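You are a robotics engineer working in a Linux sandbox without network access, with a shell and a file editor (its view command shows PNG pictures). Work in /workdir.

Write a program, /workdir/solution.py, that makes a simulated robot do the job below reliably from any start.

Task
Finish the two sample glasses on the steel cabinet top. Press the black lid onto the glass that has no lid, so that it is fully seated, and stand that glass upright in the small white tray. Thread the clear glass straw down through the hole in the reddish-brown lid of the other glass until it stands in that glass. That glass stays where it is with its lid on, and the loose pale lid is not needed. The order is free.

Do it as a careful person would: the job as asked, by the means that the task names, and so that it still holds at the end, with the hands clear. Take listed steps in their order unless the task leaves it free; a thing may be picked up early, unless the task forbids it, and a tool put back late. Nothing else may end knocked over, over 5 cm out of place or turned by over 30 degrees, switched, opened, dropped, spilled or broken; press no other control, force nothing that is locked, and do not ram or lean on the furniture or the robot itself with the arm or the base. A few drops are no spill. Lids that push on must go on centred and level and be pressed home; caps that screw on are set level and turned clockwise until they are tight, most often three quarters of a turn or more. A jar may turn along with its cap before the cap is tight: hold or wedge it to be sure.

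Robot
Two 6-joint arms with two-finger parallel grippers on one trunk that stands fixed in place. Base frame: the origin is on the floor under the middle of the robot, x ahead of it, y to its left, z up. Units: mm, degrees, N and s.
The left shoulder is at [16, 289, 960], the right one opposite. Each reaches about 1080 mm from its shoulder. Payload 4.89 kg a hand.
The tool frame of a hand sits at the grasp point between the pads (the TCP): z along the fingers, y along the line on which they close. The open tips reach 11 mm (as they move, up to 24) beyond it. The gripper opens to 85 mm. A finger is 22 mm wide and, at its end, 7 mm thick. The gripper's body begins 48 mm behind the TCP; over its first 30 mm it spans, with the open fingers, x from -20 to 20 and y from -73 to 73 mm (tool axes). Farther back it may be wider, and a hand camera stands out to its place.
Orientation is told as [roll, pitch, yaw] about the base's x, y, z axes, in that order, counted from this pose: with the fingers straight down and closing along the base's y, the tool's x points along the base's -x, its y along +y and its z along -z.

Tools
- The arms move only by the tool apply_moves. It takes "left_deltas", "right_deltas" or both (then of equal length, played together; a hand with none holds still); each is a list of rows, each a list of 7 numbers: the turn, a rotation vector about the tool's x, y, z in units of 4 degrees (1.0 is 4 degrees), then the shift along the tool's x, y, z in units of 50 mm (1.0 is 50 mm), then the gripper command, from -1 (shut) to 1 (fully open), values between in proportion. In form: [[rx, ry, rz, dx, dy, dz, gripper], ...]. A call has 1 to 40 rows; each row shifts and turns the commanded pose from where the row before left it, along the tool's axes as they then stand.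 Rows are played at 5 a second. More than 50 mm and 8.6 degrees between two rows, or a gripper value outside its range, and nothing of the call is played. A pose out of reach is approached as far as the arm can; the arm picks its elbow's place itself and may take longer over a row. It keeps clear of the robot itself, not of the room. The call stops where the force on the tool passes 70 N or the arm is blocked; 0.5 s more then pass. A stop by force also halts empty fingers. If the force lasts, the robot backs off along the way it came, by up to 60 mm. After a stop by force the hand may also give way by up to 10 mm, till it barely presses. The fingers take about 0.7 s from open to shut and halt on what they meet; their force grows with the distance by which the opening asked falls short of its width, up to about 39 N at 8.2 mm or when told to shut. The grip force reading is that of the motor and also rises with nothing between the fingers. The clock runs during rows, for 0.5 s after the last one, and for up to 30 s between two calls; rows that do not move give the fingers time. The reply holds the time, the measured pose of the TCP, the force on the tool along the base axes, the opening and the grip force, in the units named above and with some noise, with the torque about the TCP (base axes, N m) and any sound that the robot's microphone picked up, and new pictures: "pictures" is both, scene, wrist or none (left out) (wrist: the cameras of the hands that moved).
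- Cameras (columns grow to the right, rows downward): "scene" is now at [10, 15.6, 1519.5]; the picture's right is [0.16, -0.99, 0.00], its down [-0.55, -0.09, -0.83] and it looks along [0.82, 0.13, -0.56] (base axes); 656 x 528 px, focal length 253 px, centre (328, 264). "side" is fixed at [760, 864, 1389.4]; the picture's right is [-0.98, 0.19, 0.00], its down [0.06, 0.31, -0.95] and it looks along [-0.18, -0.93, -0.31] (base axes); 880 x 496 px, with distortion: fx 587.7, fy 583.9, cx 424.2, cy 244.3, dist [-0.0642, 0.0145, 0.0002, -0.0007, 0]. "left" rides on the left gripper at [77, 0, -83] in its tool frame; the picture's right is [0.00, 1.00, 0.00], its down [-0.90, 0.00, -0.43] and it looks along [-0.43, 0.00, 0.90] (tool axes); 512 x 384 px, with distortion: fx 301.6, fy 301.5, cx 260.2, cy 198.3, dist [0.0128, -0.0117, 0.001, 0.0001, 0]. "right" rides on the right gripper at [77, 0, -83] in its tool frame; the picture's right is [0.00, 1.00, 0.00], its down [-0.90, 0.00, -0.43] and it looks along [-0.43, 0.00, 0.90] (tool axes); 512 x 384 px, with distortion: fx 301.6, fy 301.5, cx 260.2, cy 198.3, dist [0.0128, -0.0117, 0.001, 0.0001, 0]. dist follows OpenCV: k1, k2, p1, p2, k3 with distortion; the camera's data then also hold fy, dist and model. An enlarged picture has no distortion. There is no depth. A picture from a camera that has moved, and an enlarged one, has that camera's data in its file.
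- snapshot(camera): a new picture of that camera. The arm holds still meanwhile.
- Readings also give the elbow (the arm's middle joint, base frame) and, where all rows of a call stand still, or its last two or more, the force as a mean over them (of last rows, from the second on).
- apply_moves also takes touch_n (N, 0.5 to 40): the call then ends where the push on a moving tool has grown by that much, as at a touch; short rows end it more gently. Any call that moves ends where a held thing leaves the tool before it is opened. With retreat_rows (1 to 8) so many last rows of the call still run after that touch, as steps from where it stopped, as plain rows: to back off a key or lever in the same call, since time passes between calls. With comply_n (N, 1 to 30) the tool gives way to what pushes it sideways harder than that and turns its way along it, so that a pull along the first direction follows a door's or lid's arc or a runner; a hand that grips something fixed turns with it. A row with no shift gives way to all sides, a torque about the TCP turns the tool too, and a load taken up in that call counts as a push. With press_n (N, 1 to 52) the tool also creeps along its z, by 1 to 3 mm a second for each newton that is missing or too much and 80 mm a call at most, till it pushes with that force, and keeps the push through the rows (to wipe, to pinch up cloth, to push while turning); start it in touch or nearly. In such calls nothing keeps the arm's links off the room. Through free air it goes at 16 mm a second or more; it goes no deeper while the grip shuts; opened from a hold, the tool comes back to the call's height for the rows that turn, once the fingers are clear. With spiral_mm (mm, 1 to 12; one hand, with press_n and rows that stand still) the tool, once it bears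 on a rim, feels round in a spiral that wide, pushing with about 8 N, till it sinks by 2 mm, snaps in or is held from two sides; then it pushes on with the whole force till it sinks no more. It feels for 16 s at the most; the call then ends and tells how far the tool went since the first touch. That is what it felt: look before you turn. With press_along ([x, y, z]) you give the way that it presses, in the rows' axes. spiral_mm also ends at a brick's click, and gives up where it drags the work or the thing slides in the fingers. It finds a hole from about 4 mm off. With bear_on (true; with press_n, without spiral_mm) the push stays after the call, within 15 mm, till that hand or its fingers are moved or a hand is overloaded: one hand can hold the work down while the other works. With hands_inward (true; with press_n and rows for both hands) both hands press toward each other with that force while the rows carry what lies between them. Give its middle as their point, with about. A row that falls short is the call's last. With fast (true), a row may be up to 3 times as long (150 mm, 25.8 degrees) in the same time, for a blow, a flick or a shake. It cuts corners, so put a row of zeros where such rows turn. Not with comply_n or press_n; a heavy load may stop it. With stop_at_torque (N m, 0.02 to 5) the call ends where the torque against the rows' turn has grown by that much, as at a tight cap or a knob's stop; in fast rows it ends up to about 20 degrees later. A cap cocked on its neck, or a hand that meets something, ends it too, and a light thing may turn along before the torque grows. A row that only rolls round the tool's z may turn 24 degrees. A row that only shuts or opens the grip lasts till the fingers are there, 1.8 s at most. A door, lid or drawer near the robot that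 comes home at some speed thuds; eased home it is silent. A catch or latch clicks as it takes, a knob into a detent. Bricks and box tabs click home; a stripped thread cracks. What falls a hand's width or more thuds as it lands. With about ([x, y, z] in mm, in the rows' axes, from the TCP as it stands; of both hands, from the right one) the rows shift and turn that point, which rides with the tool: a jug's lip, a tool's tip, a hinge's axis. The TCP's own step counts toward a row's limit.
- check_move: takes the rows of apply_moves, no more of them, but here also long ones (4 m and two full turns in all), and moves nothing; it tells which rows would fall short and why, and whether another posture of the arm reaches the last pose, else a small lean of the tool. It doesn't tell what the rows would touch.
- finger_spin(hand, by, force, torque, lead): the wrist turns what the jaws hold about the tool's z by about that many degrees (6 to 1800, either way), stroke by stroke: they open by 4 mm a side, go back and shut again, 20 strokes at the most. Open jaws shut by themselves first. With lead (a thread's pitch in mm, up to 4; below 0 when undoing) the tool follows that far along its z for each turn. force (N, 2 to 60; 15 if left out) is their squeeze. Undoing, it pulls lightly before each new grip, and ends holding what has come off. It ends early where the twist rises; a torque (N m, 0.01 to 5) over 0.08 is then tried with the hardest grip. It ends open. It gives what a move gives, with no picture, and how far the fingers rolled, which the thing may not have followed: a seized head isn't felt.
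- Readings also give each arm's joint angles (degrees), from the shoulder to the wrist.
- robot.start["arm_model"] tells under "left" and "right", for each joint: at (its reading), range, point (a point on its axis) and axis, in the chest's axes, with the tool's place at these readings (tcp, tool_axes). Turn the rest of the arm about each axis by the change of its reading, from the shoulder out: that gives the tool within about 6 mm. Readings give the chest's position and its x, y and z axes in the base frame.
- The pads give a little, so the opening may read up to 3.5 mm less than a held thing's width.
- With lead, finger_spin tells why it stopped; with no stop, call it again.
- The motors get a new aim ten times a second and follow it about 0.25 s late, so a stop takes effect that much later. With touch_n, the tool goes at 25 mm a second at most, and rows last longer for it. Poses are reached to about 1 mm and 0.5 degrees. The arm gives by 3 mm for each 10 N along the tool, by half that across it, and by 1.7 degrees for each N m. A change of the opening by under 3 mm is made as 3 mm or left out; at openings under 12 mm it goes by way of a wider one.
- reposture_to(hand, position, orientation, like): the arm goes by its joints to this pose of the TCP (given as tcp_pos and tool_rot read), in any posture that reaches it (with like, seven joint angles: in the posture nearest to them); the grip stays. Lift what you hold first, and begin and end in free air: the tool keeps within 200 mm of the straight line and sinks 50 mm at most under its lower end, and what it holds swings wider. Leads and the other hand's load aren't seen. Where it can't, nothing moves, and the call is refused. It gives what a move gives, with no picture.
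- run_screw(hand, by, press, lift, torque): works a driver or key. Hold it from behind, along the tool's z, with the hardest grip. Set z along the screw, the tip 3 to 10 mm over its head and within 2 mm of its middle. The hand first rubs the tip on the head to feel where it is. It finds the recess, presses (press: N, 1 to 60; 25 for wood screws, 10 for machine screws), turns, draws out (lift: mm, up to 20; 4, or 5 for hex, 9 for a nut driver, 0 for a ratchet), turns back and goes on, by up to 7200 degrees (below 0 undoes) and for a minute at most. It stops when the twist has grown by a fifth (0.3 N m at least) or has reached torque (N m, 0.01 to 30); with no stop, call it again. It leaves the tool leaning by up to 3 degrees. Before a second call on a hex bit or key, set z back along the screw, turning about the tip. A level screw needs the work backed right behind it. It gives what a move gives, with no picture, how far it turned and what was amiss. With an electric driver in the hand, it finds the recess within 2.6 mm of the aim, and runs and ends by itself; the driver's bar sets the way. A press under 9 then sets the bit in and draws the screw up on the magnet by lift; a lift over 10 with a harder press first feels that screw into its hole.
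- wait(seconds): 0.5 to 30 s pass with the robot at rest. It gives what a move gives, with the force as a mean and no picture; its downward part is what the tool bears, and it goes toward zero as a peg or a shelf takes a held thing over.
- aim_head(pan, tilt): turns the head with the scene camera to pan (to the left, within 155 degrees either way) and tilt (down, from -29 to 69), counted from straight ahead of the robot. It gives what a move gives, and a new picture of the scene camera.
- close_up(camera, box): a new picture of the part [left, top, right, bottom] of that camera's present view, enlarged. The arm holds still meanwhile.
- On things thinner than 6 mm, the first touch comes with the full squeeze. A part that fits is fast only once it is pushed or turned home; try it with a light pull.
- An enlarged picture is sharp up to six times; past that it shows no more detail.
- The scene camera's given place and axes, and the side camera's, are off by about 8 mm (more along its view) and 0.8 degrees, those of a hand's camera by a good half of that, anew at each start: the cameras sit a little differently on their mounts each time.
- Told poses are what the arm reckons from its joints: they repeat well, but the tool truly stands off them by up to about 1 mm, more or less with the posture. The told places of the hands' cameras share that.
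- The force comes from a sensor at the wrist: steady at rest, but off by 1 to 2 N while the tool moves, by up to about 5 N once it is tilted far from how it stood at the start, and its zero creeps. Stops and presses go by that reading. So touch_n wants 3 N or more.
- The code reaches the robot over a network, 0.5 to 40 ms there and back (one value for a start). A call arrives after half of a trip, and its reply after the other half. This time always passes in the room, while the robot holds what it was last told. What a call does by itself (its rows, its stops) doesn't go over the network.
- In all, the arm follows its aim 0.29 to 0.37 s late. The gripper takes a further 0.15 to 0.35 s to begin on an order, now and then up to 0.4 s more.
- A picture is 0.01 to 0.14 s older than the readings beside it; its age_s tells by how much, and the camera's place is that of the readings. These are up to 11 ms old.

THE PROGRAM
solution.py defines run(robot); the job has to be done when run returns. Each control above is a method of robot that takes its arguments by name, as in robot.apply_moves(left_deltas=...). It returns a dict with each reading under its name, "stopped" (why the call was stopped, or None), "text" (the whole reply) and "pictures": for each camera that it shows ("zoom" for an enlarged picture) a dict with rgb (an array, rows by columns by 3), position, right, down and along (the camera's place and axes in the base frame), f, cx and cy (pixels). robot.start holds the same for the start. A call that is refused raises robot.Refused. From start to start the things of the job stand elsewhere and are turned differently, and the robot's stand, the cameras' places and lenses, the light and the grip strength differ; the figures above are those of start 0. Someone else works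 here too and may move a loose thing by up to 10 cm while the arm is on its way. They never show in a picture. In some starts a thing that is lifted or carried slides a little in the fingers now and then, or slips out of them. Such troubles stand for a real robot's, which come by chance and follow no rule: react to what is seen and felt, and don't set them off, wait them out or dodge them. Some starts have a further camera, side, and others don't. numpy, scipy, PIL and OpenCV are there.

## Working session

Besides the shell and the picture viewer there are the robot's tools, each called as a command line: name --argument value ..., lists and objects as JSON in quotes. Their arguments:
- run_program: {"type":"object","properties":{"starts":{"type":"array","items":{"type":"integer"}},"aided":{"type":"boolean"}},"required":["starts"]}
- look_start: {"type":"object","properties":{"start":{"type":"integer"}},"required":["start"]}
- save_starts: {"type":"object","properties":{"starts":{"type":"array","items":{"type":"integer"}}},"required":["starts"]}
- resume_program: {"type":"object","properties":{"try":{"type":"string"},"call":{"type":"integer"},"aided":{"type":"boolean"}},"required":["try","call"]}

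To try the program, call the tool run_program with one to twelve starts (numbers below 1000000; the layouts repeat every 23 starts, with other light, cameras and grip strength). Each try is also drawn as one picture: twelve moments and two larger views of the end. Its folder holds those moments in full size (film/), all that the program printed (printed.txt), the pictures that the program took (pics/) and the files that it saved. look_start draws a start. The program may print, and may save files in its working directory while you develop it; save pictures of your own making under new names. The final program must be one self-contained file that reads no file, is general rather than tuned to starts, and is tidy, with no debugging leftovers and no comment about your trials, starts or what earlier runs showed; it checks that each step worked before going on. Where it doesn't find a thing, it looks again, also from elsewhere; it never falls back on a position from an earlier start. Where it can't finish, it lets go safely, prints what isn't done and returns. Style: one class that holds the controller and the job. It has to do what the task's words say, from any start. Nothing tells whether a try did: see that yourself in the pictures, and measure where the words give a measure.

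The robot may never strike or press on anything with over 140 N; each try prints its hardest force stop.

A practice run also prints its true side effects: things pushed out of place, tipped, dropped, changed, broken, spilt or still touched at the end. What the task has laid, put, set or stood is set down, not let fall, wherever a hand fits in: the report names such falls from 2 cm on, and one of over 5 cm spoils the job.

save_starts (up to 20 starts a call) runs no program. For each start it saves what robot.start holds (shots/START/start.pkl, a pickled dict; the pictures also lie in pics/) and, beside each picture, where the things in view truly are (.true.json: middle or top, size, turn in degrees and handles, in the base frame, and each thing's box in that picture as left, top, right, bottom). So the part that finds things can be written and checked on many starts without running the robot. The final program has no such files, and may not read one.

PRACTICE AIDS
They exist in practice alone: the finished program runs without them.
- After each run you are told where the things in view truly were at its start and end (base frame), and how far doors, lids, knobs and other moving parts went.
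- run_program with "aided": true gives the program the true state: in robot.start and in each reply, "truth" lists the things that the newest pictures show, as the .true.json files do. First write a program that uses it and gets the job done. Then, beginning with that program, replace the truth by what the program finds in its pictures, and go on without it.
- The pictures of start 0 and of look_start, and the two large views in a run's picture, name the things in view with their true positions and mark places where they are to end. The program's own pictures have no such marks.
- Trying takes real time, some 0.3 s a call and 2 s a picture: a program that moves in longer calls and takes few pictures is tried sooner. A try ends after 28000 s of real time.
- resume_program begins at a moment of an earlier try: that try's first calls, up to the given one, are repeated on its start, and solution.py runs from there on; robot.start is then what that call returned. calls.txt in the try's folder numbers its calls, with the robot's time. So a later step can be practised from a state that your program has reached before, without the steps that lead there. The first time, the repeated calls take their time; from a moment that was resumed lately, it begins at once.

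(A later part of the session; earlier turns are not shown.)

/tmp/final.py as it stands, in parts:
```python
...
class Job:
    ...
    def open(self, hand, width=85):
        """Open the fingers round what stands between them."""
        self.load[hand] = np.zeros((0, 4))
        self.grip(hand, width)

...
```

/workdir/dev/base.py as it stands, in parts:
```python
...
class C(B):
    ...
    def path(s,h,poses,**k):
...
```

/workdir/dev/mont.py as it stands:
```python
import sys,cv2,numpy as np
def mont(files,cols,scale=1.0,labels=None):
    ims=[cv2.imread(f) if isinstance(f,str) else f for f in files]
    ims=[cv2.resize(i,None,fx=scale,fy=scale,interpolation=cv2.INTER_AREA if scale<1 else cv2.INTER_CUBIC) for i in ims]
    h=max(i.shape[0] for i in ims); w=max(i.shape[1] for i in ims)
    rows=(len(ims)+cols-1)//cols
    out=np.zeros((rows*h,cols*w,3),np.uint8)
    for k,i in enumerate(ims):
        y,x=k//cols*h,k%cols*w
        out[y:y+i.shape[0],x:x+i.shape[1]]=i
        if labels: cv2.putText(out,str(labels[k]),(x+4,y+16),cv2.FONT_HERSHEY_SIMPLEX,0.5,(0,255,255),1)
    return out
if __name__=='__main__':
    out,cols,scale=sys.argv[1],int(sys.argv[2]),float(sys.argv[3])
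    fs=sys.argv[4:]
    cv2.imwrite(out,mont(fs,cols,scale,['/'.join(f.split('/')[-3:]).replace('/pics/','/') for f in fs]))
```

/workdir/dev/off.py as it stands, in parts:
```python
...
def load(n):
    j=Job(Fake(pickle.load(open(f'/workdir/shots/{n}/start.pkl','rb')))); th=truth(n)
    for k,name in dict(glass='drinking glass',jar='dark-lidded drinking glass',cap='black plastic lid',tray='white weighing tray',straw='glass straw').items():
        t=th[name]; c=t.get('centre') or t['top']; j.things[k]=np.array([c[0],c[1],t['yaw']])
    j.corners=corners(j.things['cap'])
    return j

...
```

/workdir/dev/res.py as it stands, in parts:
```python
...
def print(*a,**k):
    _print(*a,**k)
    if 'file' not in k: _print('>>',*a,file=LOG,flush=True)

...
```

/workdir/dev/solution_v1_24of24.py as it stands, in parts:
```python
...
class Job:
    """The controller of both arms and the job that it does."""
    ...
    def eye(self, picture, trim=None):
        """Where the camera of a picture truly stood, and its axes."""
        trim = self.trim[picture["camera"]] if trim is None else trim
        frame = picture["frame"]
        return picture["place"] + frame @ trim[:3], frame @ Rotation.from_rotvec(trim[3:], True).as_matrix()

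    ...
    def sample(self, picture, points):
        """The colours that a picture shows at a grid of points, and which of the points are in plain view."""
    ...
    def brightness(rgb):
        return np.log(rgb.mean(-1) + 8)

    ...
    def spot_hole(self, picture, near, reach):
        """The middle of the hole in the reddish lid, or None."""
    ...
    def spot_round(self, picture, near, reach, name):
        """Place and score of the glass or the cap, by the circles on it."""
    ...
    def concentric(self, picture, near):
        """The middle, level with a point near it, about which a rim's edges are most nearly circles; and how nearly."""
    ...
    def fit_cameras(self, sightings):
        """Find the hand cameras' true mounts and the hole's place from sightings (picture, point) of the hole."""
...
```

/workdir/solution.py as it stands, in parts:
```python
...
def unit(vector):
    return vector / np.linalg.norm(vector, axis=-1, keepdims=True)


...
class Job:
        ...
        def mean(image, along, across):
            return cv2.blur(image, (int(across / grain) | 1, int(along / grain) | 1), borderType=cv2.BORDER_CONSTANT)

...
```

View /tmp/a131.png

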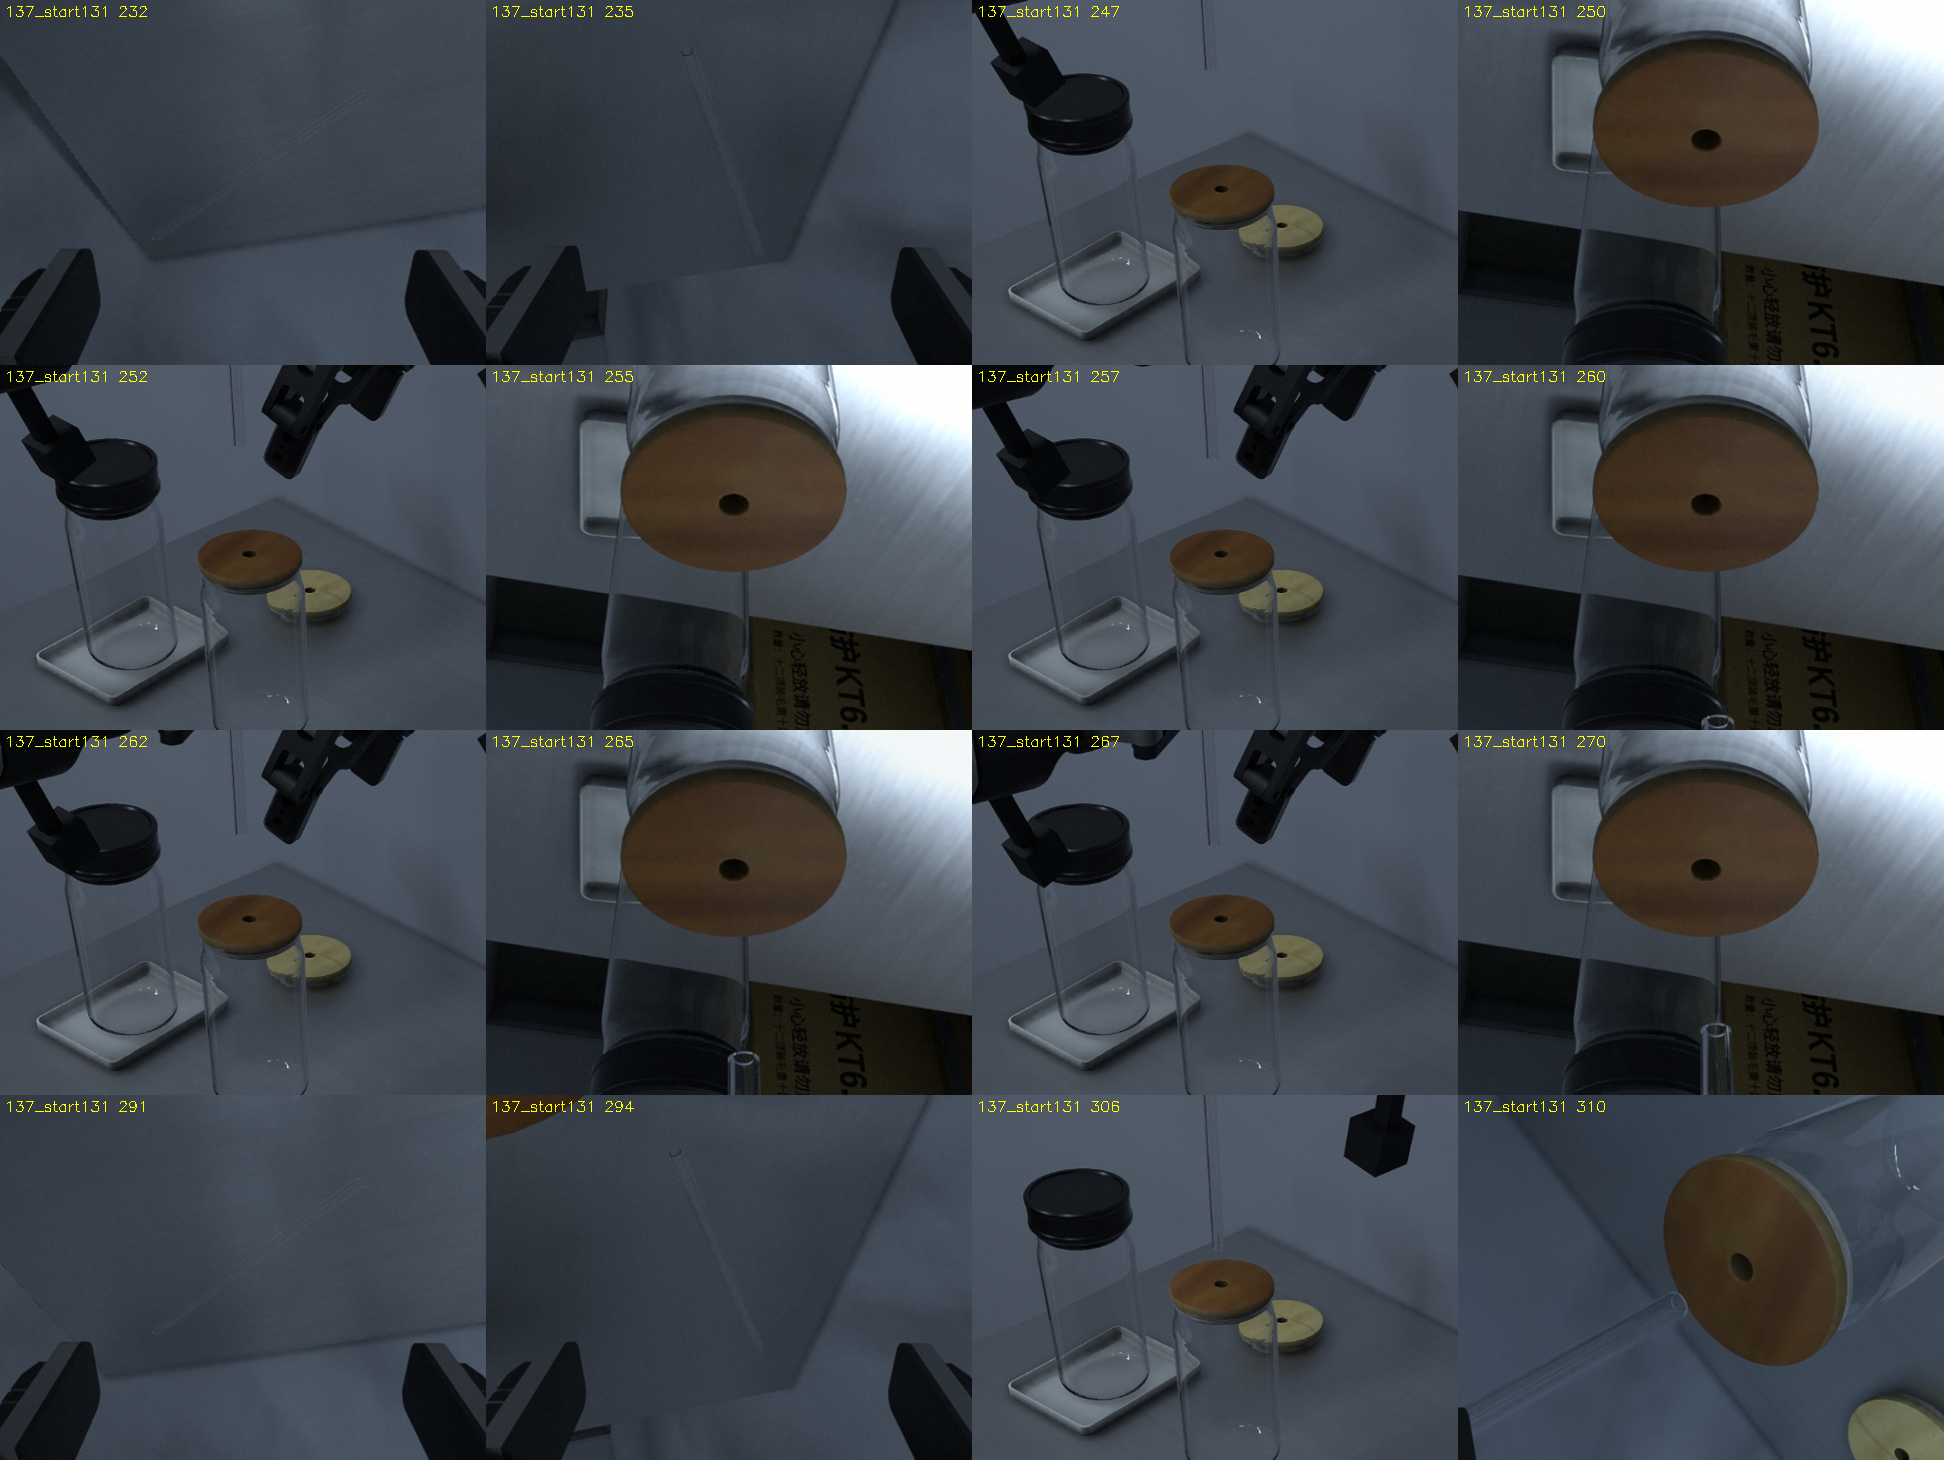

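View /tmp/a135.png

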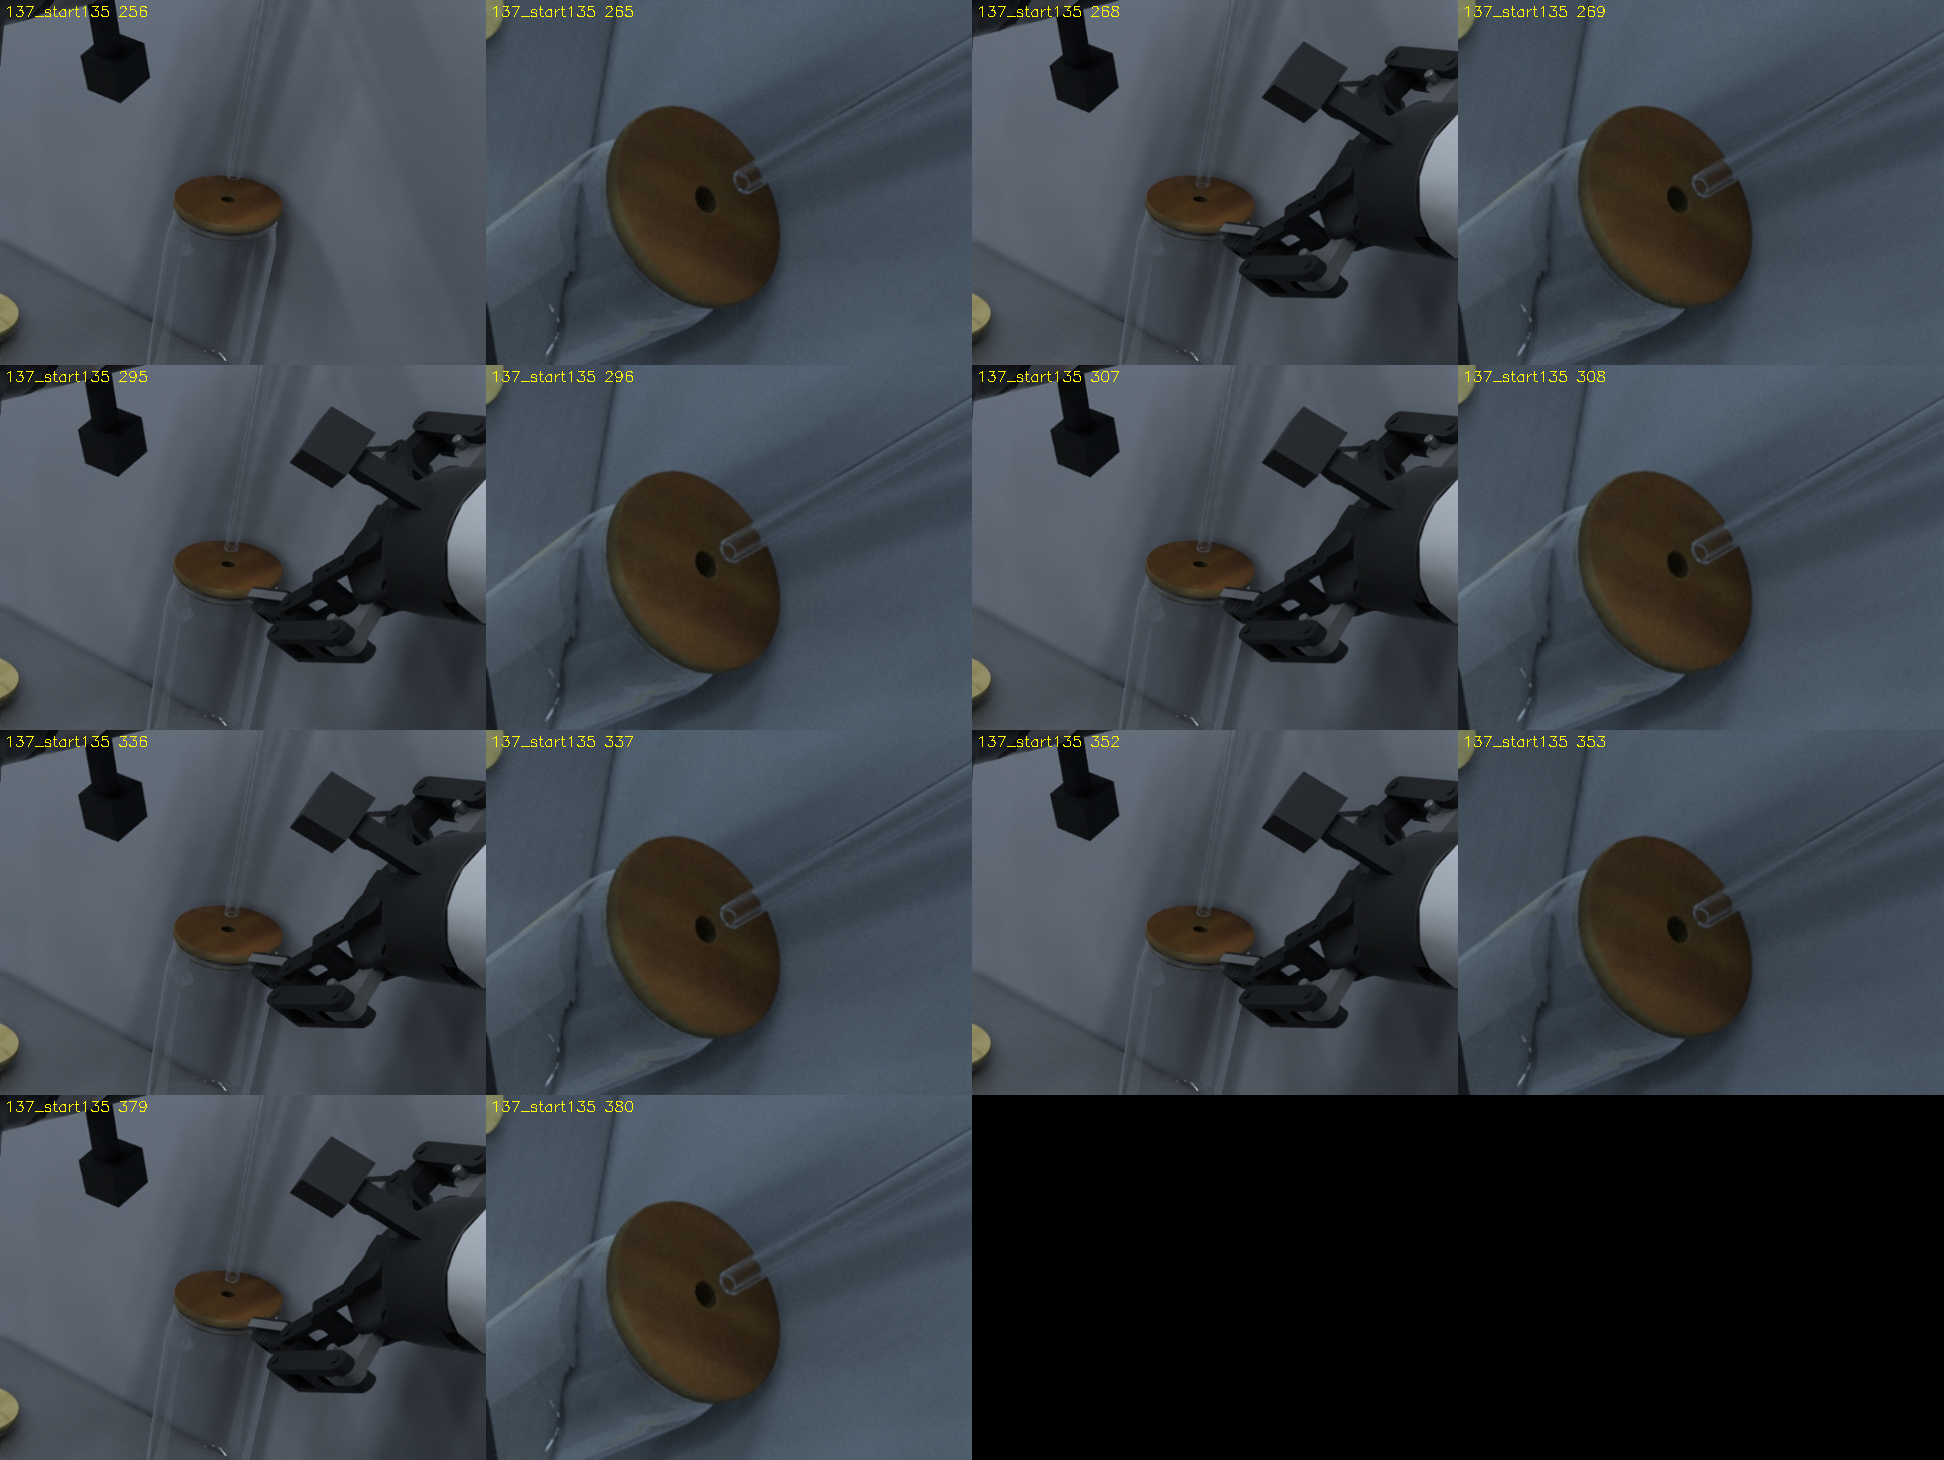

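View /tmp/a130.png

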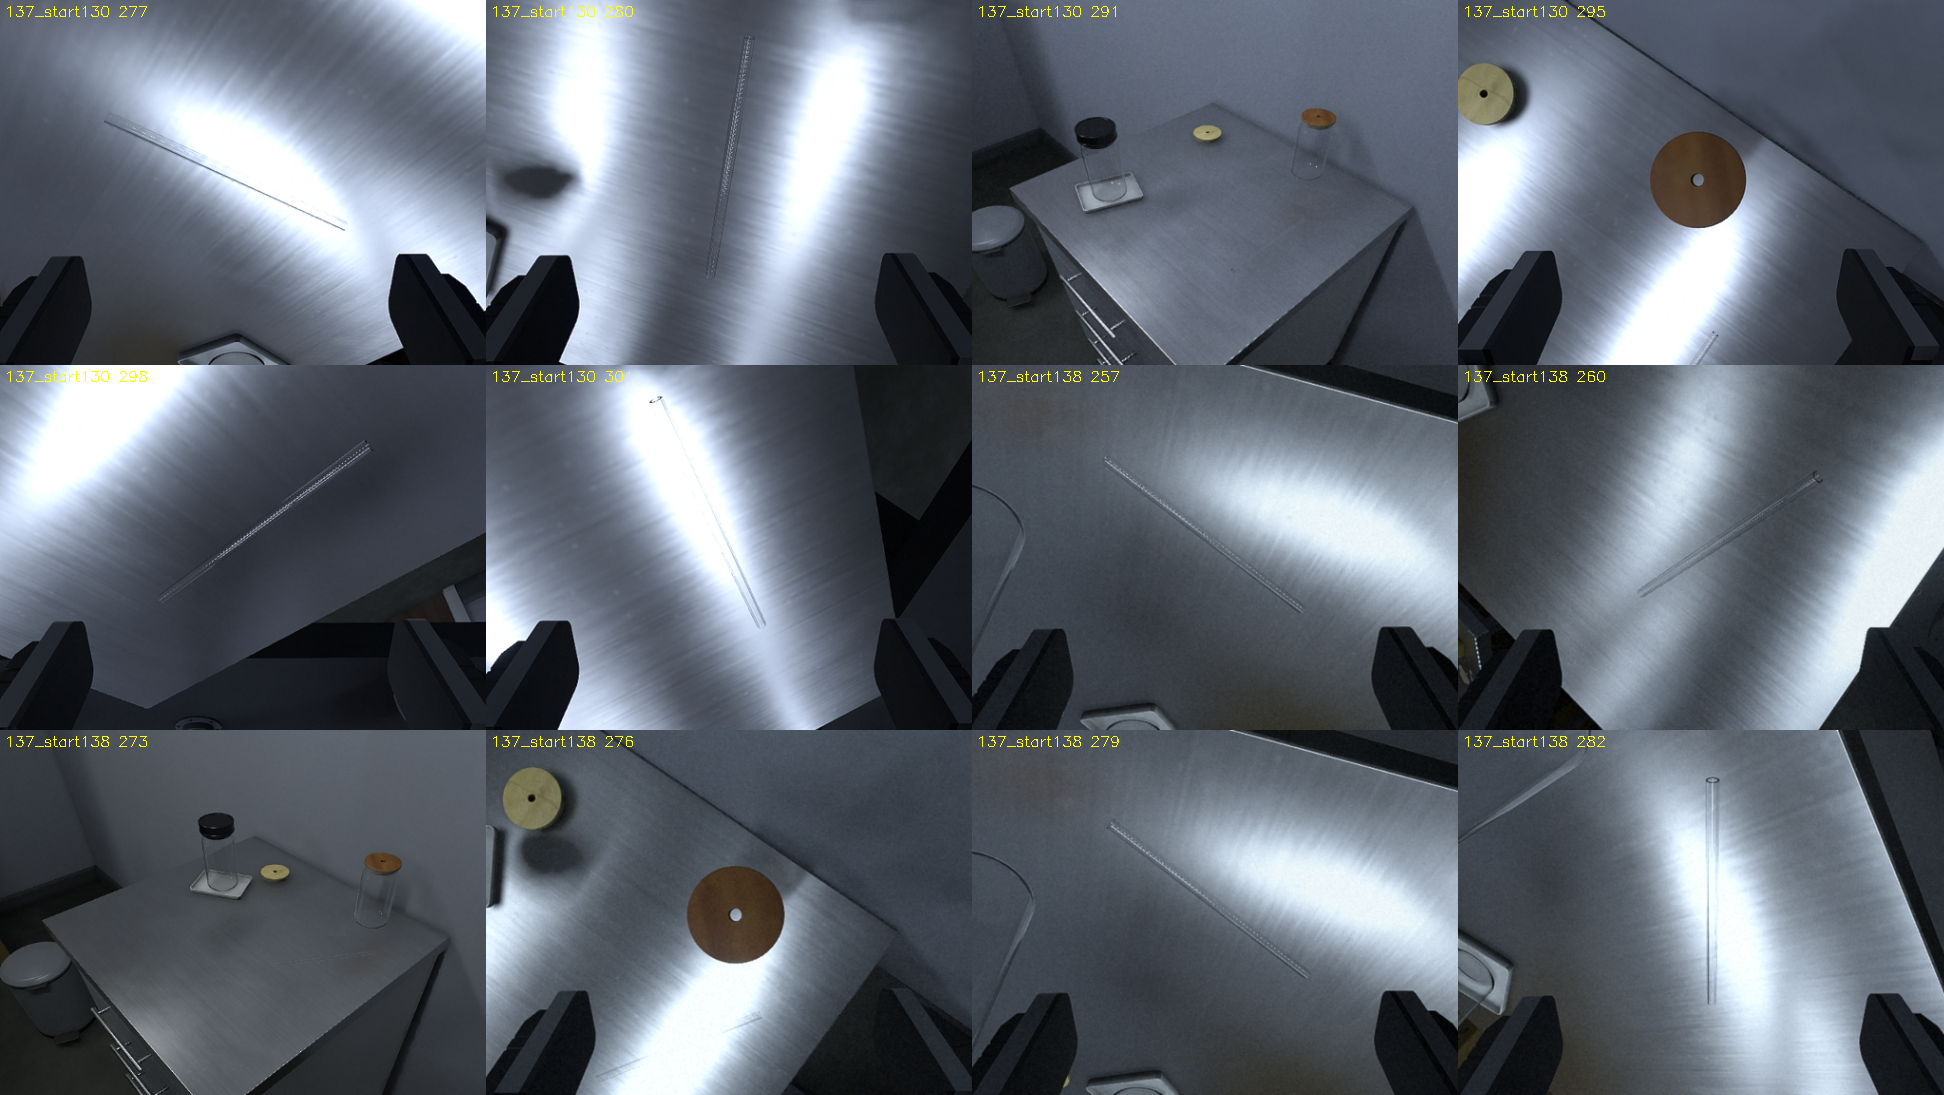

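```bash
cd /workdir && cat > dev/capcheck.py <<'EOF'
import glob, json, os, sys, cv2, numpy as np
sys.path.insert(0, '/workdir/dev')
from mont import mont
ends = {130:(668,244),131:(825,208),132:(581,174),133:(793,248),134:(914,157),135:(799,149),136:(638,113),137:(826,114),138:(834,169),139:(658,-11),140:(832,126),141:(844,117)}
ims, lab = [], []
for s, xy in ends.items():
    d = f'runs/137_start{s}'
    f = sorted(glob.glob(d + '/film/*.png'))[-1]
    best = None
    fs = sorted(glob.glob(d + '/pics/*_zoom.png'), key=lambda f: int(os.path.basename(f).split('_')[0]))
    calls = [l.split() for l in open(d + '/calls.txt') if 'close_up' in l][-len(fs):]
    end = float(open(d + '/calls.txt').readlines()[-1].split()[1])
    for c, p in zip(calls, fs):
        j = json.load(open(p[:-4] + '.json'))
        R = np.column_stack([j[k] for k in ('right', 'down', 'along')]); o = np.array(j['position'])
        v = (np.array([*xy, 1065.]) - o) @ R
        im = cv2.imread(p)
        if v[2] < 50: continue
        u = j['f'] * v[:2] / v[2] + [j['cx'], j['cy']]; k = j['f'] / v[2]
        steep = (o[2] - 1065) / np.linalg.norm(o - [*xy, 1065])
        if not (30 * k < u[0] < im.shape[1] - 30 * k and 20 * k < u[1] < im.shape[0] - 20 * k) or steep > 0.75: continue
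        if float(c[1]) < 0.72 * end and s not in (130,131,135,138) or float(c[1]) < 400: continue
        if best is None or k > best[0]: best = (k, u, im, c[0], c[1])
    if best is None:
        im = cv2.imread(f); j = None
        ims.append(cv2.resize(im[100:330, 170:400], (400, 400), interpolation=cv2.INTER_CUBIC)); lab.append(f'{s} film'); continue
    k, u, im, c, t = best
    z = 400 / (150 * k)
    M = np.array([[z, 0, 200 - z * u[0]], [0, z, 180 - z * u[1]]])
    ims.append(cv2.convertScaleAbs(cv2.warpAffine(im, M, (400, 400), flags=cv2.INTER_CUBIC), alpha=1.7)); lab.append(f'{s} call {c} t{t} {k:.1f}px/mm')
cv2.imwrite('/tmp/caps.png', mont(ims, 4, 1.0, lab))
EOF
python dev/capcheck.py
```

```text
(no output)
```

View /tmp/caps.png

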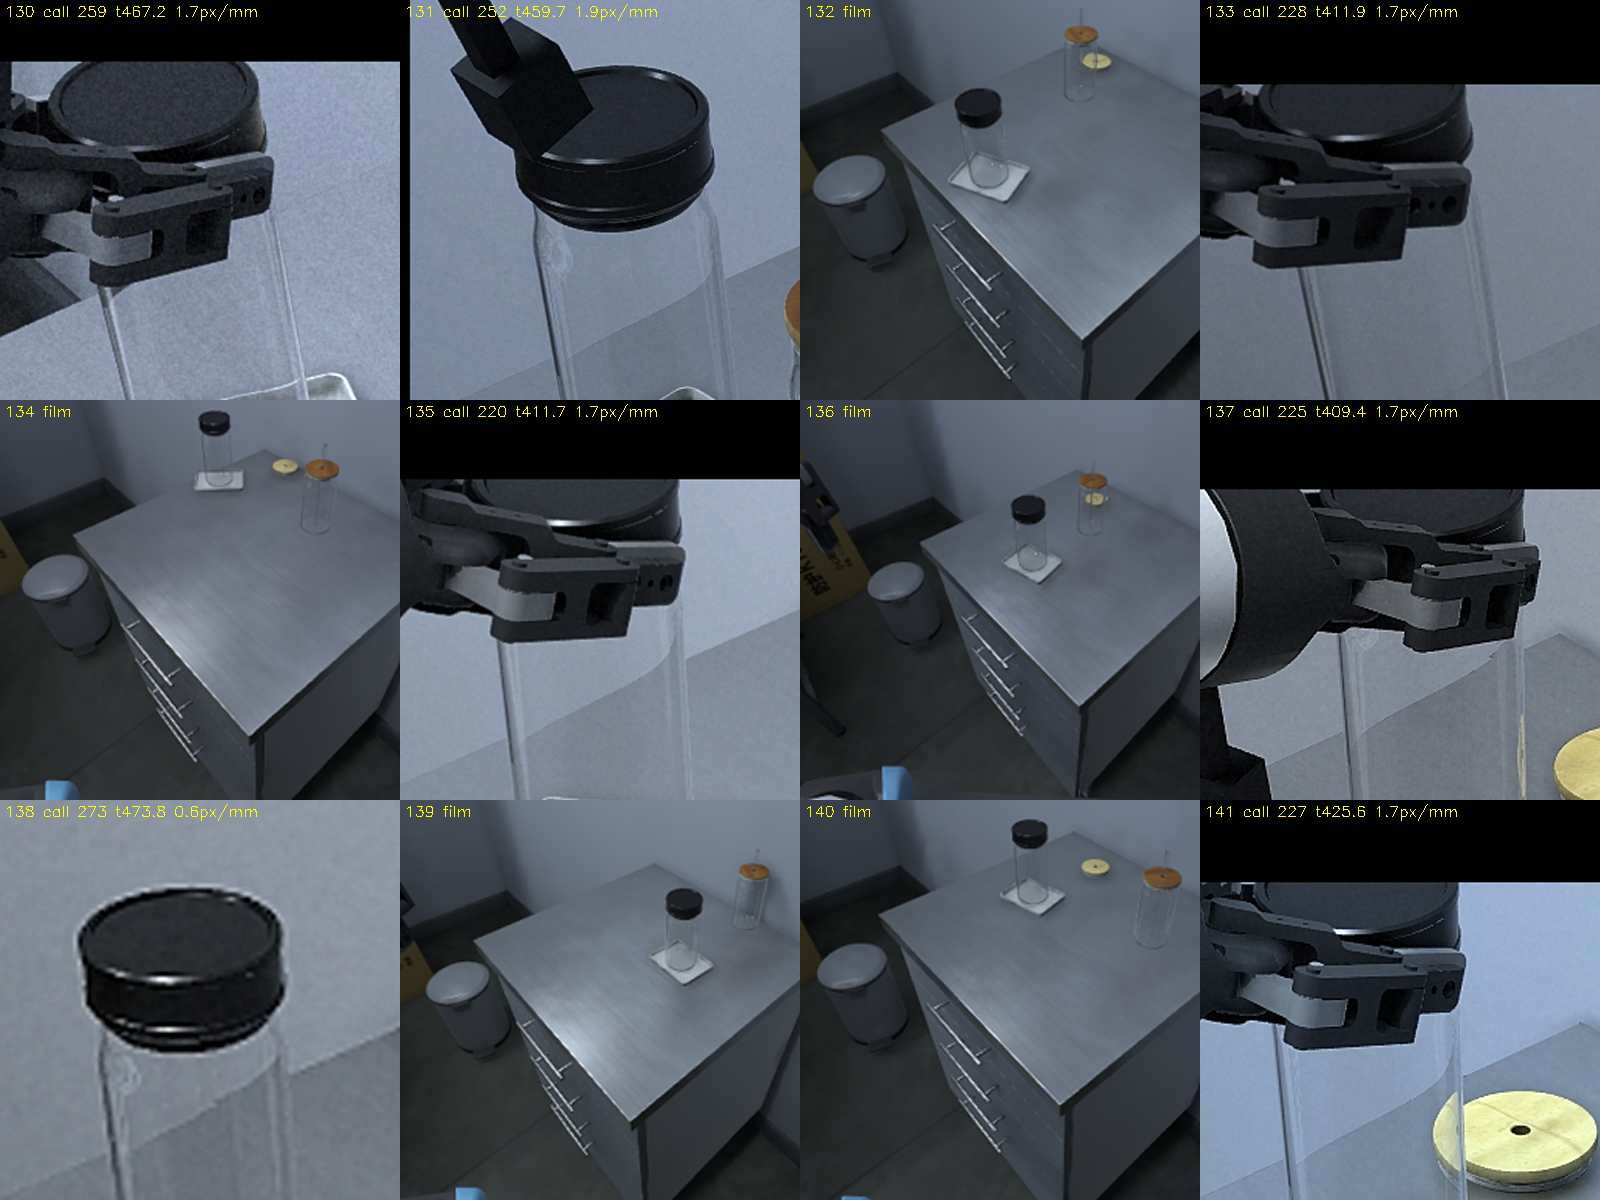

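```bash
cd /workdir && ls runs/137_start133/pics | head -8; cat runs/137_start133/pics/$(ls runs/137_start133/pics | grep zoom.json | sed -n 3p); echo; cat > dev/capheight.py <<'EOF'
"""Height of the black lid in the tray, from the top view that a try took of it."""
import glob, json, os, sys, cv2, numpy as np
sys.path.insert(0, '/workdir/dev')
import solution_v1_24of24 as S
from scipy import ndimage
truth = {130:((668,244),(770,-182)),131:((825,208),(731,98)),132:((581,174),(861,11)),133:((793,248),(747,-135)),134:((914,157),(737,-89)),135:((799,149),(785,-152)),
         136:((638,113),(786,-31)),137:((826,114),(657,-239)),138:((834,169),(711,-165)),139:((658,-11),(821,-176)),140:((832,126),(697,-137)),141:((844,117),(839,-140))}
def load(p, cam):
    j = json.load(open(p[:-4] + '.json')); rgb = cv2.imread(p)[..., ::-1].copy()
    return dict(camera=cam, rgb=rgb, f=j['f'], centre=np.array([j['cx'], j['cy']]), place=np.array(j['position'], float),
                frame=np.column_stack([j[k] for k in ('right', 'down', 'along')]), open=np.ones(rgb.shape[:2], np.uint8))
def aims_at(pic, point, within):
    v = (point - pic['place']) @ pic['frame']
    return v[2] > 0 and np.hypot(*v[:2]) < within, v[2]
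for s, (glass, jar) in truth.items():
    d = f'runs/137_start{s}'
    fs = sorted(glob.glob(d + '/pics/*_zoom.png'), key=lambda f: int(os.path.basename(f).split('_')[0]))
    calls = [l.split() for l in open(d + '/calls.txt') if 'close_up' in l][-len(fs):]
    J = S.Job.__new__(S.Job); J.trim = {k: np.zeros(6) for k in ('left', 'right', 'scene')}; J.things = {}; J.corners = None; J.ruled_out = []; J.top = 911.0
    lid = np.array([*jar, 1065.]); pics = [load(p, 'left') for p in fs]
    early = [p for p in pics[:20] if aims_at(p, lid, 45)[0] and p['f'] > 1.05 * min(q['f'] for q in pics)]
    early = [p for p in early[1:] if not (abs(p['centre'][0] - 260) < 12 and p['f'] < 330)][:10]
    sightings = []
    for i, p in enumerate(early):
        p['camera'] = 'left' if i < 5 else 'right'
        h = J.spot_hole(p, lid, 70)
        if h is not None: sightings.append((p, h))
    hole, miss = J.fit_cameras(sightings)
    top = np.array([*glass, 911 + 4 + 172 - 1.])
    late = [(c, p) for c, p in zip(calls, pics) if float(c[1]) > 300 and aims_at(p, top, 25)[0] and aims_at(p, top, 25)[1] < 330 and p['frame'][2, 2] < -0.8]
    c, p = late[0]
    mid, _ = J.concentric(p, J.spot_round.__func__(type('K', (S.Job,), {})() if False else (setattr(J, 'capped', True) or setattr(J, 'top', 915.0) or J), p, top, 30, 'glass')[0])
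    radii = np.arange(34.5, 42, 0.05); ang = np.radians(np.arange(0, 360, 2.0))
    rgb, _ = J.sample(p, mid + radii[:, None] * np.stack([np.cos(ang), np.sin(ang), 0 * ang], 1)[:, None])
    slope = ndimage.gaussian_filter1d(J.brightness(rgb), 4, axis=1, order=1)
    r = np.percentile(radii[slope.argmax(1)], 30)
    dist = J.eye(p)[0][2] - mid[2]
    print(s, 'sightings', len(sightings), 'miss %.1f' % miss, 'hole z %.1f' % hole[2], 'call', c[0], 'xy off', np.round(mid[:2] - glass, 1), 'r %.2f' % r, 'dist %.0f' % dist, 'height off %.1f' % (dist * (1 - 37.5 / r) - (hole[2] - 1065)))
EOF
python dev/capheight.py
```

```text
000_left.json
000_left.png
000_right.json
000_right.png
000_scene.json
000_scene.png
000_side.json
000_side.png
{"position": [705.7, -93.7, 1390.5], "right": [-0.9342, -0.3465, -0.0851], "down": [-0.331, 0.9308, -0.155], "along": [0.1329, -0.1166, -0.9842], "f": 633.3, "cx": 255.3, "cy": 189.5, "age_s": 0.044}
130 sightings 10 miss 0.9 hole z 1066.8 call 237 xy off [-20.9  16.1] r 36.83 dist 169 height off -4.9
131 sightings 10 miss 1.0 hole z 1066.0 call 193 xy off [-30.5 -12.5] r 36.73 dist 166 height off -4.5
132 sightings 10 miss 1.5 hole z 1065.6 call 206 xy off [-0.7 17.7] r 36.53 dist 168 height off -5.1
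133 sightings 10 miss 0.6 hole z 1064.5 call 207 xy off [-12.2 -15.2] r 36.45 dist 164 height off -4.2
134 sightings 10 miss 1.6 hole z 1067.7 call 234 xy off [-0.6  0.4] r 36.55 dist 194 height off -7.7
135 sightings 10 miss 0.3 hole z 1066.5 call 197 xy off [-10.7   1.6] r 35.95 dist 166 height off -8.7
136 sightings 10 miss 0.7 hole z 1065.7 call 196 xy off [-24.2   6.6] r 36.87 dist 167 height off -3.6
137 sightings 10 miss 1.2 hole z 1066.4 call 204 xy off [-14.6  -5.6] r 36.05 dist 167 height off -8.1
138 sightings 10 miss 1.0 hole z 1065.7 call 210 xy off [-7.  -6.6] r 36.23 dist 167 height off -6.5
139 sightings 10 miss 1.1 hole z 1066.3 call 195 xy off [-6.9 -5.5] r 36.88 dist 167 height off -4.0
140 sightings 10 miss 0.4 hole z 1065.8 call 202 xy off [8.2 1.4] r 36.30 dist 165 height off -6.2
141 sightings 10 miss 0.6 hole z 1066.1 call 205 xy off [-11.7  -3.2] r 35.85 dist 167 height off -8.8
```

```bash
cd /workdir && python - <<'EOF'
s = open('dev/capheight.py').read()
s = s.replace("c, p = late[0]", "c, p = late[-1]")
s = s.replace("for s, (glass, jar) in truth.items():", "out = []\nfor s, (glass, jar) in truth.items():")
s = s.replace("radii = np.arange(34.5, 42, 0.05)", "radii = np.arange(28, 42, 0.05)")
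s = s[:s.index("    r = np.percentile")] + '''    dist = J.eye(p)[0][2] - mid[2]
    out.append((s, radii, slope, dist, hole[2] - 1065, J.brightness(rgb)))
    print(s, 'call', c[0], 'xy off', np.round(mid[:2] - glass, 1), 'dist %.0f' % dist, 'hole z err %.1f' % (hole[2] - 1065))
from mont import mont
ims = []
for s, radii, slope, dist, err, light in out:
    g = cv2.normalize(light.T, None, 0, 255, cv2.NORM_MINMAX).astype(np.uint8)
    ims.append(cv2.cvtColor(cv2.resize(g, (360, 280)), cv2.COLOR_GRAY2BGR))
cv2.imwrite('/tmp/caps.png', mont(ims, 4, 1.0, [str(o[0]) for o in out]))
import pickle; pickle.dump(out, open('/tmp/caps.pkl', 'wb'))
'''
open('dev/capheight.py', 'w').write(s)
EOF
python dev/capheight.py
```

```text
130 call 269 xy off [-1.4 -0.6] dist 195 hole z err 1.8
131 call 224 xy off [-0.9 -2.1] dist 193 hole z err 1.0
132 call 237 xy off [ 1.9 -0.2] dist 195 hole z err 0.6
133 call 238 xy off [ 0.2 -0.3] dist 192 hole z err -0.5
134 call 234 xy off [-0.6  0.4] dist 194 hole z err 2.7
135 call 230 xy off [ 0.5 -0.2] dist 194 hole z err 1.5
136 call 227 xy off [ 0.2 -1.2] dist 194 hole z err 0.7
137 call 235 xy off [-0.7  0. ] dist 193 hole z err 1.4
138 call 241 xy off [-0.2  0.1] dist 195 hole z err 0.7
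139 call 235 xy off [-1.7 -0. ] dist 193 hole z err 1.3
140 call 234 xy off [-1.5 -0.6] dist 192 hole z err 0.8
141 call 237 xy off [-0.7 -0.2] dist 194 hole z err 1.1
```

View /tmp/caps.png

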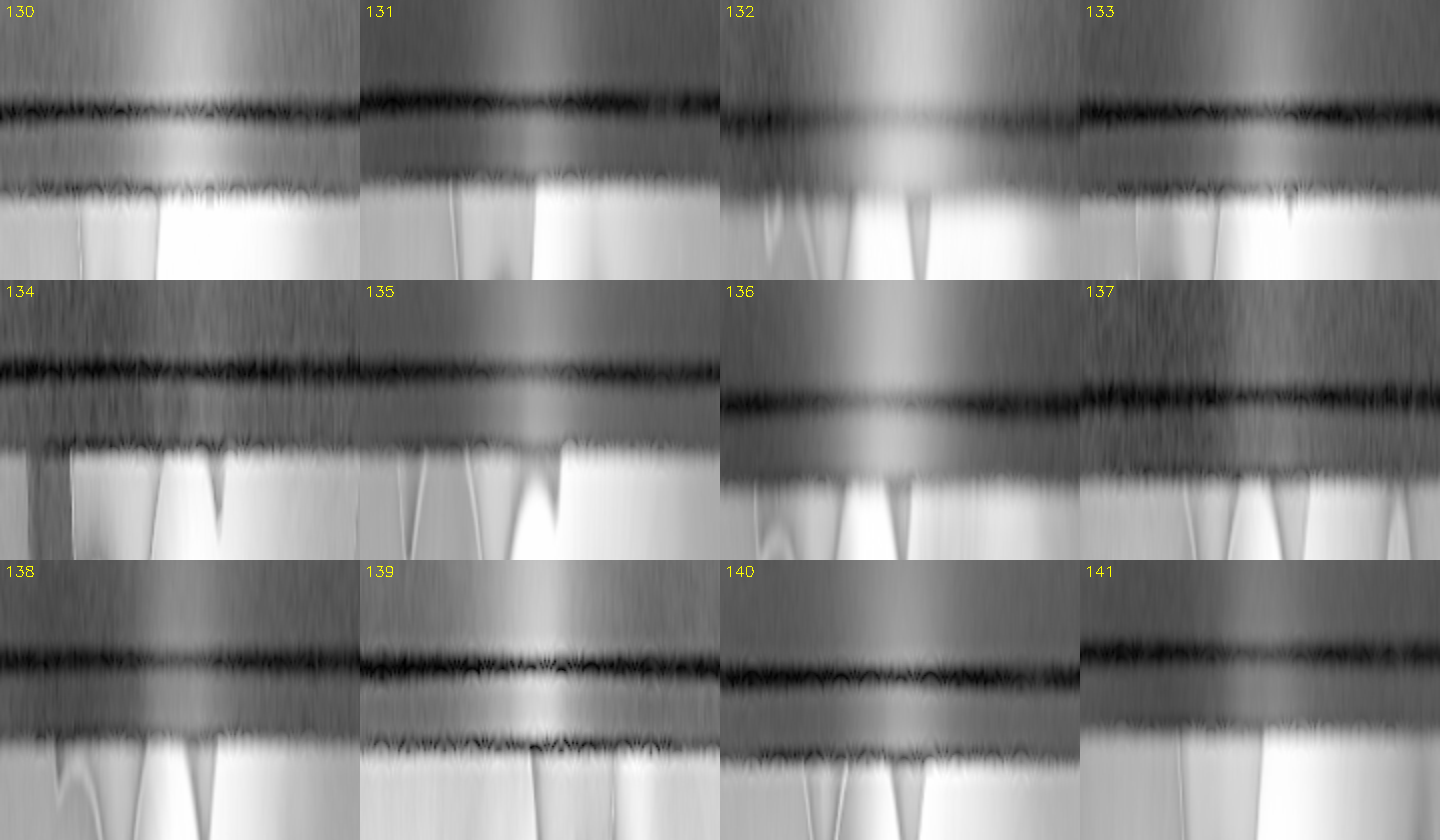

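```bash
cd /workdir && python - <<'EOF'
s = open('dev/capheight.py').read()
s = s[:s.index("    dist = J.eye(p)[0][2] - mid[2]")] + '''    dist = J.eye(p)[0][2] - mid[2]
    def edge(profile, radii, lo, hi):
        m = (radii > lo) & (radii < hi)
        w = np.clip(profile[m] - 0.5 * profile[m].max(), 0, None)
        return (radii[m] * w).sum() / w.sum()
    r_cap = edge(np.median(slope, 0), radii, 35.2, 40)
    refs = []
    for q, _ in sightings:
        if q['camera'] != 'left' or q['frame'][2, 2] > -0.93: continue
        rr = np.arange(30, 40, 0.05)
        rgb, _ = J.sample(q, hole + rr[:, None] * np.stack([np.cos(ang), np.sin(ang), 0 * ang], 1)[:, None])
        away = np.stack([np.cos(ang), np.sin(ang)], 1) @ S.unit((hole - J.eye(q)[0])[:2]) > -0.1
        red = rgb[..., 0] - rgb[..., 2]
        sl = -ndimage.gaussian_filter1d(red, 4, axis=1, order=1)
        prof = sl.copy()
        rs = np.array([edge(x, rr, 31, 39) for x in prof])
        A = np.column_stack([np.ones(away.sum()), np.sin(ang - np.arctan2(*(hole - J.eye(q)[0])[1::-1]))[away]])
        refs.append(np.linalg.lstsq(A, rs[away], rcond=None)[0][0])
    out.append((s, r_cap, np.mean(refs), dist, hole[2] - 1065))
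base = np.mean([o[3] * (1 - 1 / (o[1] / o[2] * 35 / 37.5)) - o[4] for o in out if o[0] in (130, 132, 136)])
for s, rc, rl, dist, err in out:
    print(s, 'cap r %.2f  reddish lid r %.2f  height over the seated three %+.1f mm' % (rc, rl, dist * (1 - 1 / (rc / rl * 35 / 37.5)) - err - base))
'''
open('dev/capheight.py', 'w').write(s)
EOF
python dev/capheight.py; md5sum solution.py
```

```text
130 cap r 37.85  reddish lid r 35.26  height over the seated three -1.0 mm
131 cap r 37.23  reddish lid r 34.40  height over the seated three +1.4 mm
132 cap r 38.09  reddish lid r 35.55  height over the seated three -0.1 mm
133 cap r 37.89  reddish lid r 35.21  height over the seated three +1.8 mm
134 cap r 36.65  reddish lid r 34.01  height over the seated three -1.1 mm
135 cap r 36.68  reddish lid r 34.03  height over the seated three +0.1 mm
136 cap r 38.36  reddish lid r 35.54  height over the seated three +1.1 mm
137 cap r 38.05  reddish lid r 35.05  height over the seated three +1.6 mm
138 cap r 37.14  reddish lid r 34.28  height over the seated three +2.0 mm
139 cap r 37.61  reddish lid r nan  height over the seated three +nan mm
140 cap r 38.15  reddish lid r 35.12  height over the seated three +2.3 mm
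141 cap r 36.66  reddish lid r nan  height over the seated three +nan mm
97c1eae5a53a8a8e5d3d8e28220d4662  solution.py
numpy/_core/fromnumeric.py:3860: RuntimeWarning: Mean of empty slice.
  return _methods._mean(a, axis=axis, dtype=dtype,
numpy/_core/_methods.py:144: RuntimeWarning: invalid value encountered in scalar divide
  ret = ret.dtype.type(ret / rcount)
```

```bash
cd /workdir && sed -i "s/q\['frame'\]\[2, 2\] > -0.93/q['frame'][2, 2] > -0.85/" dev/capheight.py && python dev/capheight.py 2>&1 | tail -13; cmp solution.py runs/137_start141/solution.py && echo "solution.py is the file that ran"; grep -nE "open\(|truth|pickle|np\.load|imread|imwrite" solution.py
```

```text
130 cap r 37.85  reddish lid r 35.03  height over the seated three -0.6 mm
131 cap r 37.23  reddish lid r 34.41  height over the seated three +0.5 mm
132 cap r 38.09  reddish lid r 35.47  height over the seated three -0.5 mm
133 cap r 37.89  reddish lid r 35.06  height over the seated three +1.8 mm
134 cap r 36.65  reddish lid r 34.05  height over the seated three -2.2 mm
135 cap r 36.68  reddish lid r 34.09  height over the seated three -1.1 mm
136 cap r 38.36  reddish lid r 35.39  height over the seated three +1.1 mm
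137 cap r 38.05  reddish lid r 35.06  height over the seated three +0.8 mm
138 cap r 37.14  reddish lid r 34.34  height over the seated three +0.8 mm
139 cap r 37.61  reddish lid r 33.98  height over the seated three +4.6 mm
140 cap r 38.15  reddish lid r 35.00  height over the seated three +2.1 mm
141 cap r 36.66  reddish lid r 34.22  height over the seated three -1.5 mm
solution.py is the file that ran
```

```bash
cd /workdir && cat > solution.py <<'EOF'
import numpy as np
def run(robot):
    p = robot.snapshot(camera="scene")["pictures"]["scene"]
    R = np.column_stack([p[k] for k in ("right", "down", "along")])
    v = (np.array([658, -11, 1060.]) - p["position"]) @ R
    u = p["f"] * v[:2] / v[2] + [p["cx"], p["cy"]]
    r = robot.close_up(camera="scene", box=[int(u[0] - 55), int(u[1] - 44), int(u[0] + 55), int(u[1] + 44)])
    print(r.get("truth"))
EOF
```

```text
(no output)
```

resume_program --try "137_start139" --call 324 --aided true

```text
start 139: the program ran to its end; ended at 553 s after 2 calls; force stops 0; side effects: none; picture: runs/138_start139/film.png
truly, at the start (base frame, mm): drinking glass middle [501.0, 147.0, 985.0], turned 151.0 degrees; white weighing tray top [655.0, -12.0, 913.0], turned 43.0 degrees; glass straw middle [595.0, -148.0, 915.0], turned 164.0 degrees; dark-lidded drinking glass middle [821.0, -176.0, 985.0], turned -171.0 degrees; black plastic lid middle [495.0, 0.0, 927.0], turned -45.0 degrees; weighing tray middle [655.0, -12.0, 917.0], turned 43.0 degrees
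truly, at the end (base frame, mm): drinking glass middle [658.0, -11.0, 989.0], turned 118.0 degrees; white weighing tray top [655.0, -12.0, 913.0], turned 43.0 degrees; glass straw middle [821.0, -176.0, 1015.0], turned 15.0 degrees; dark-lidded drinking glass middle [821.0, -176.0, 985.0], turned -171.0 degrees
truly, parts that move: top supply cabinet drawer slides from 0 (shut) to 475 (open) mm: 0 at the start, 0 to 0 on the way, 0 at the end; second supply cabinet drawer slides from 0 (shut) to 475 (open) mm: 0 at the start, 0 to 0 on the way, 0 at the end
[{'name': 'drinking glass', 'centre': [658.0, -11.0, 989.0], 'size': [72.0, 70.0, 148.0], 'yaw': 118.0, 'tilt': 0, 'foot_top_z': [915.0, 1063.0]}, {'name': 'white weighing tray', 'top': [655.0, -12.0, 913.0], 'size': [116.0, 86.0], 'yaw': 43.0}, {'name': 'glass straw', 'centre': [821.0, -176.0, 1015.0], 'size': [200.0, 8.0, 8.0], 'yaw': 15.0, 'tilt': 90, 'foot_top_z': [915.0, 1115.0]}, {'name': 'dark-lidded drinking glass', 'centre': [821.0, -176.0, 985.0], 'size': [72.0, 70.0, 148.0], 'yaw': -171.0, 'tilt': 0, 'foot_top_z': [911.0, 1059.0]}]
```

```bash
cd /workdir && cp dev/solution_v1_24of24.py solution.py && md5sum solution.py && cmp solution.py runs/137_start141/solution.py && echo restored
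```

```text
97c1eae5a53a8a8e5d3d8e28220d4662  solution.py
restored
```

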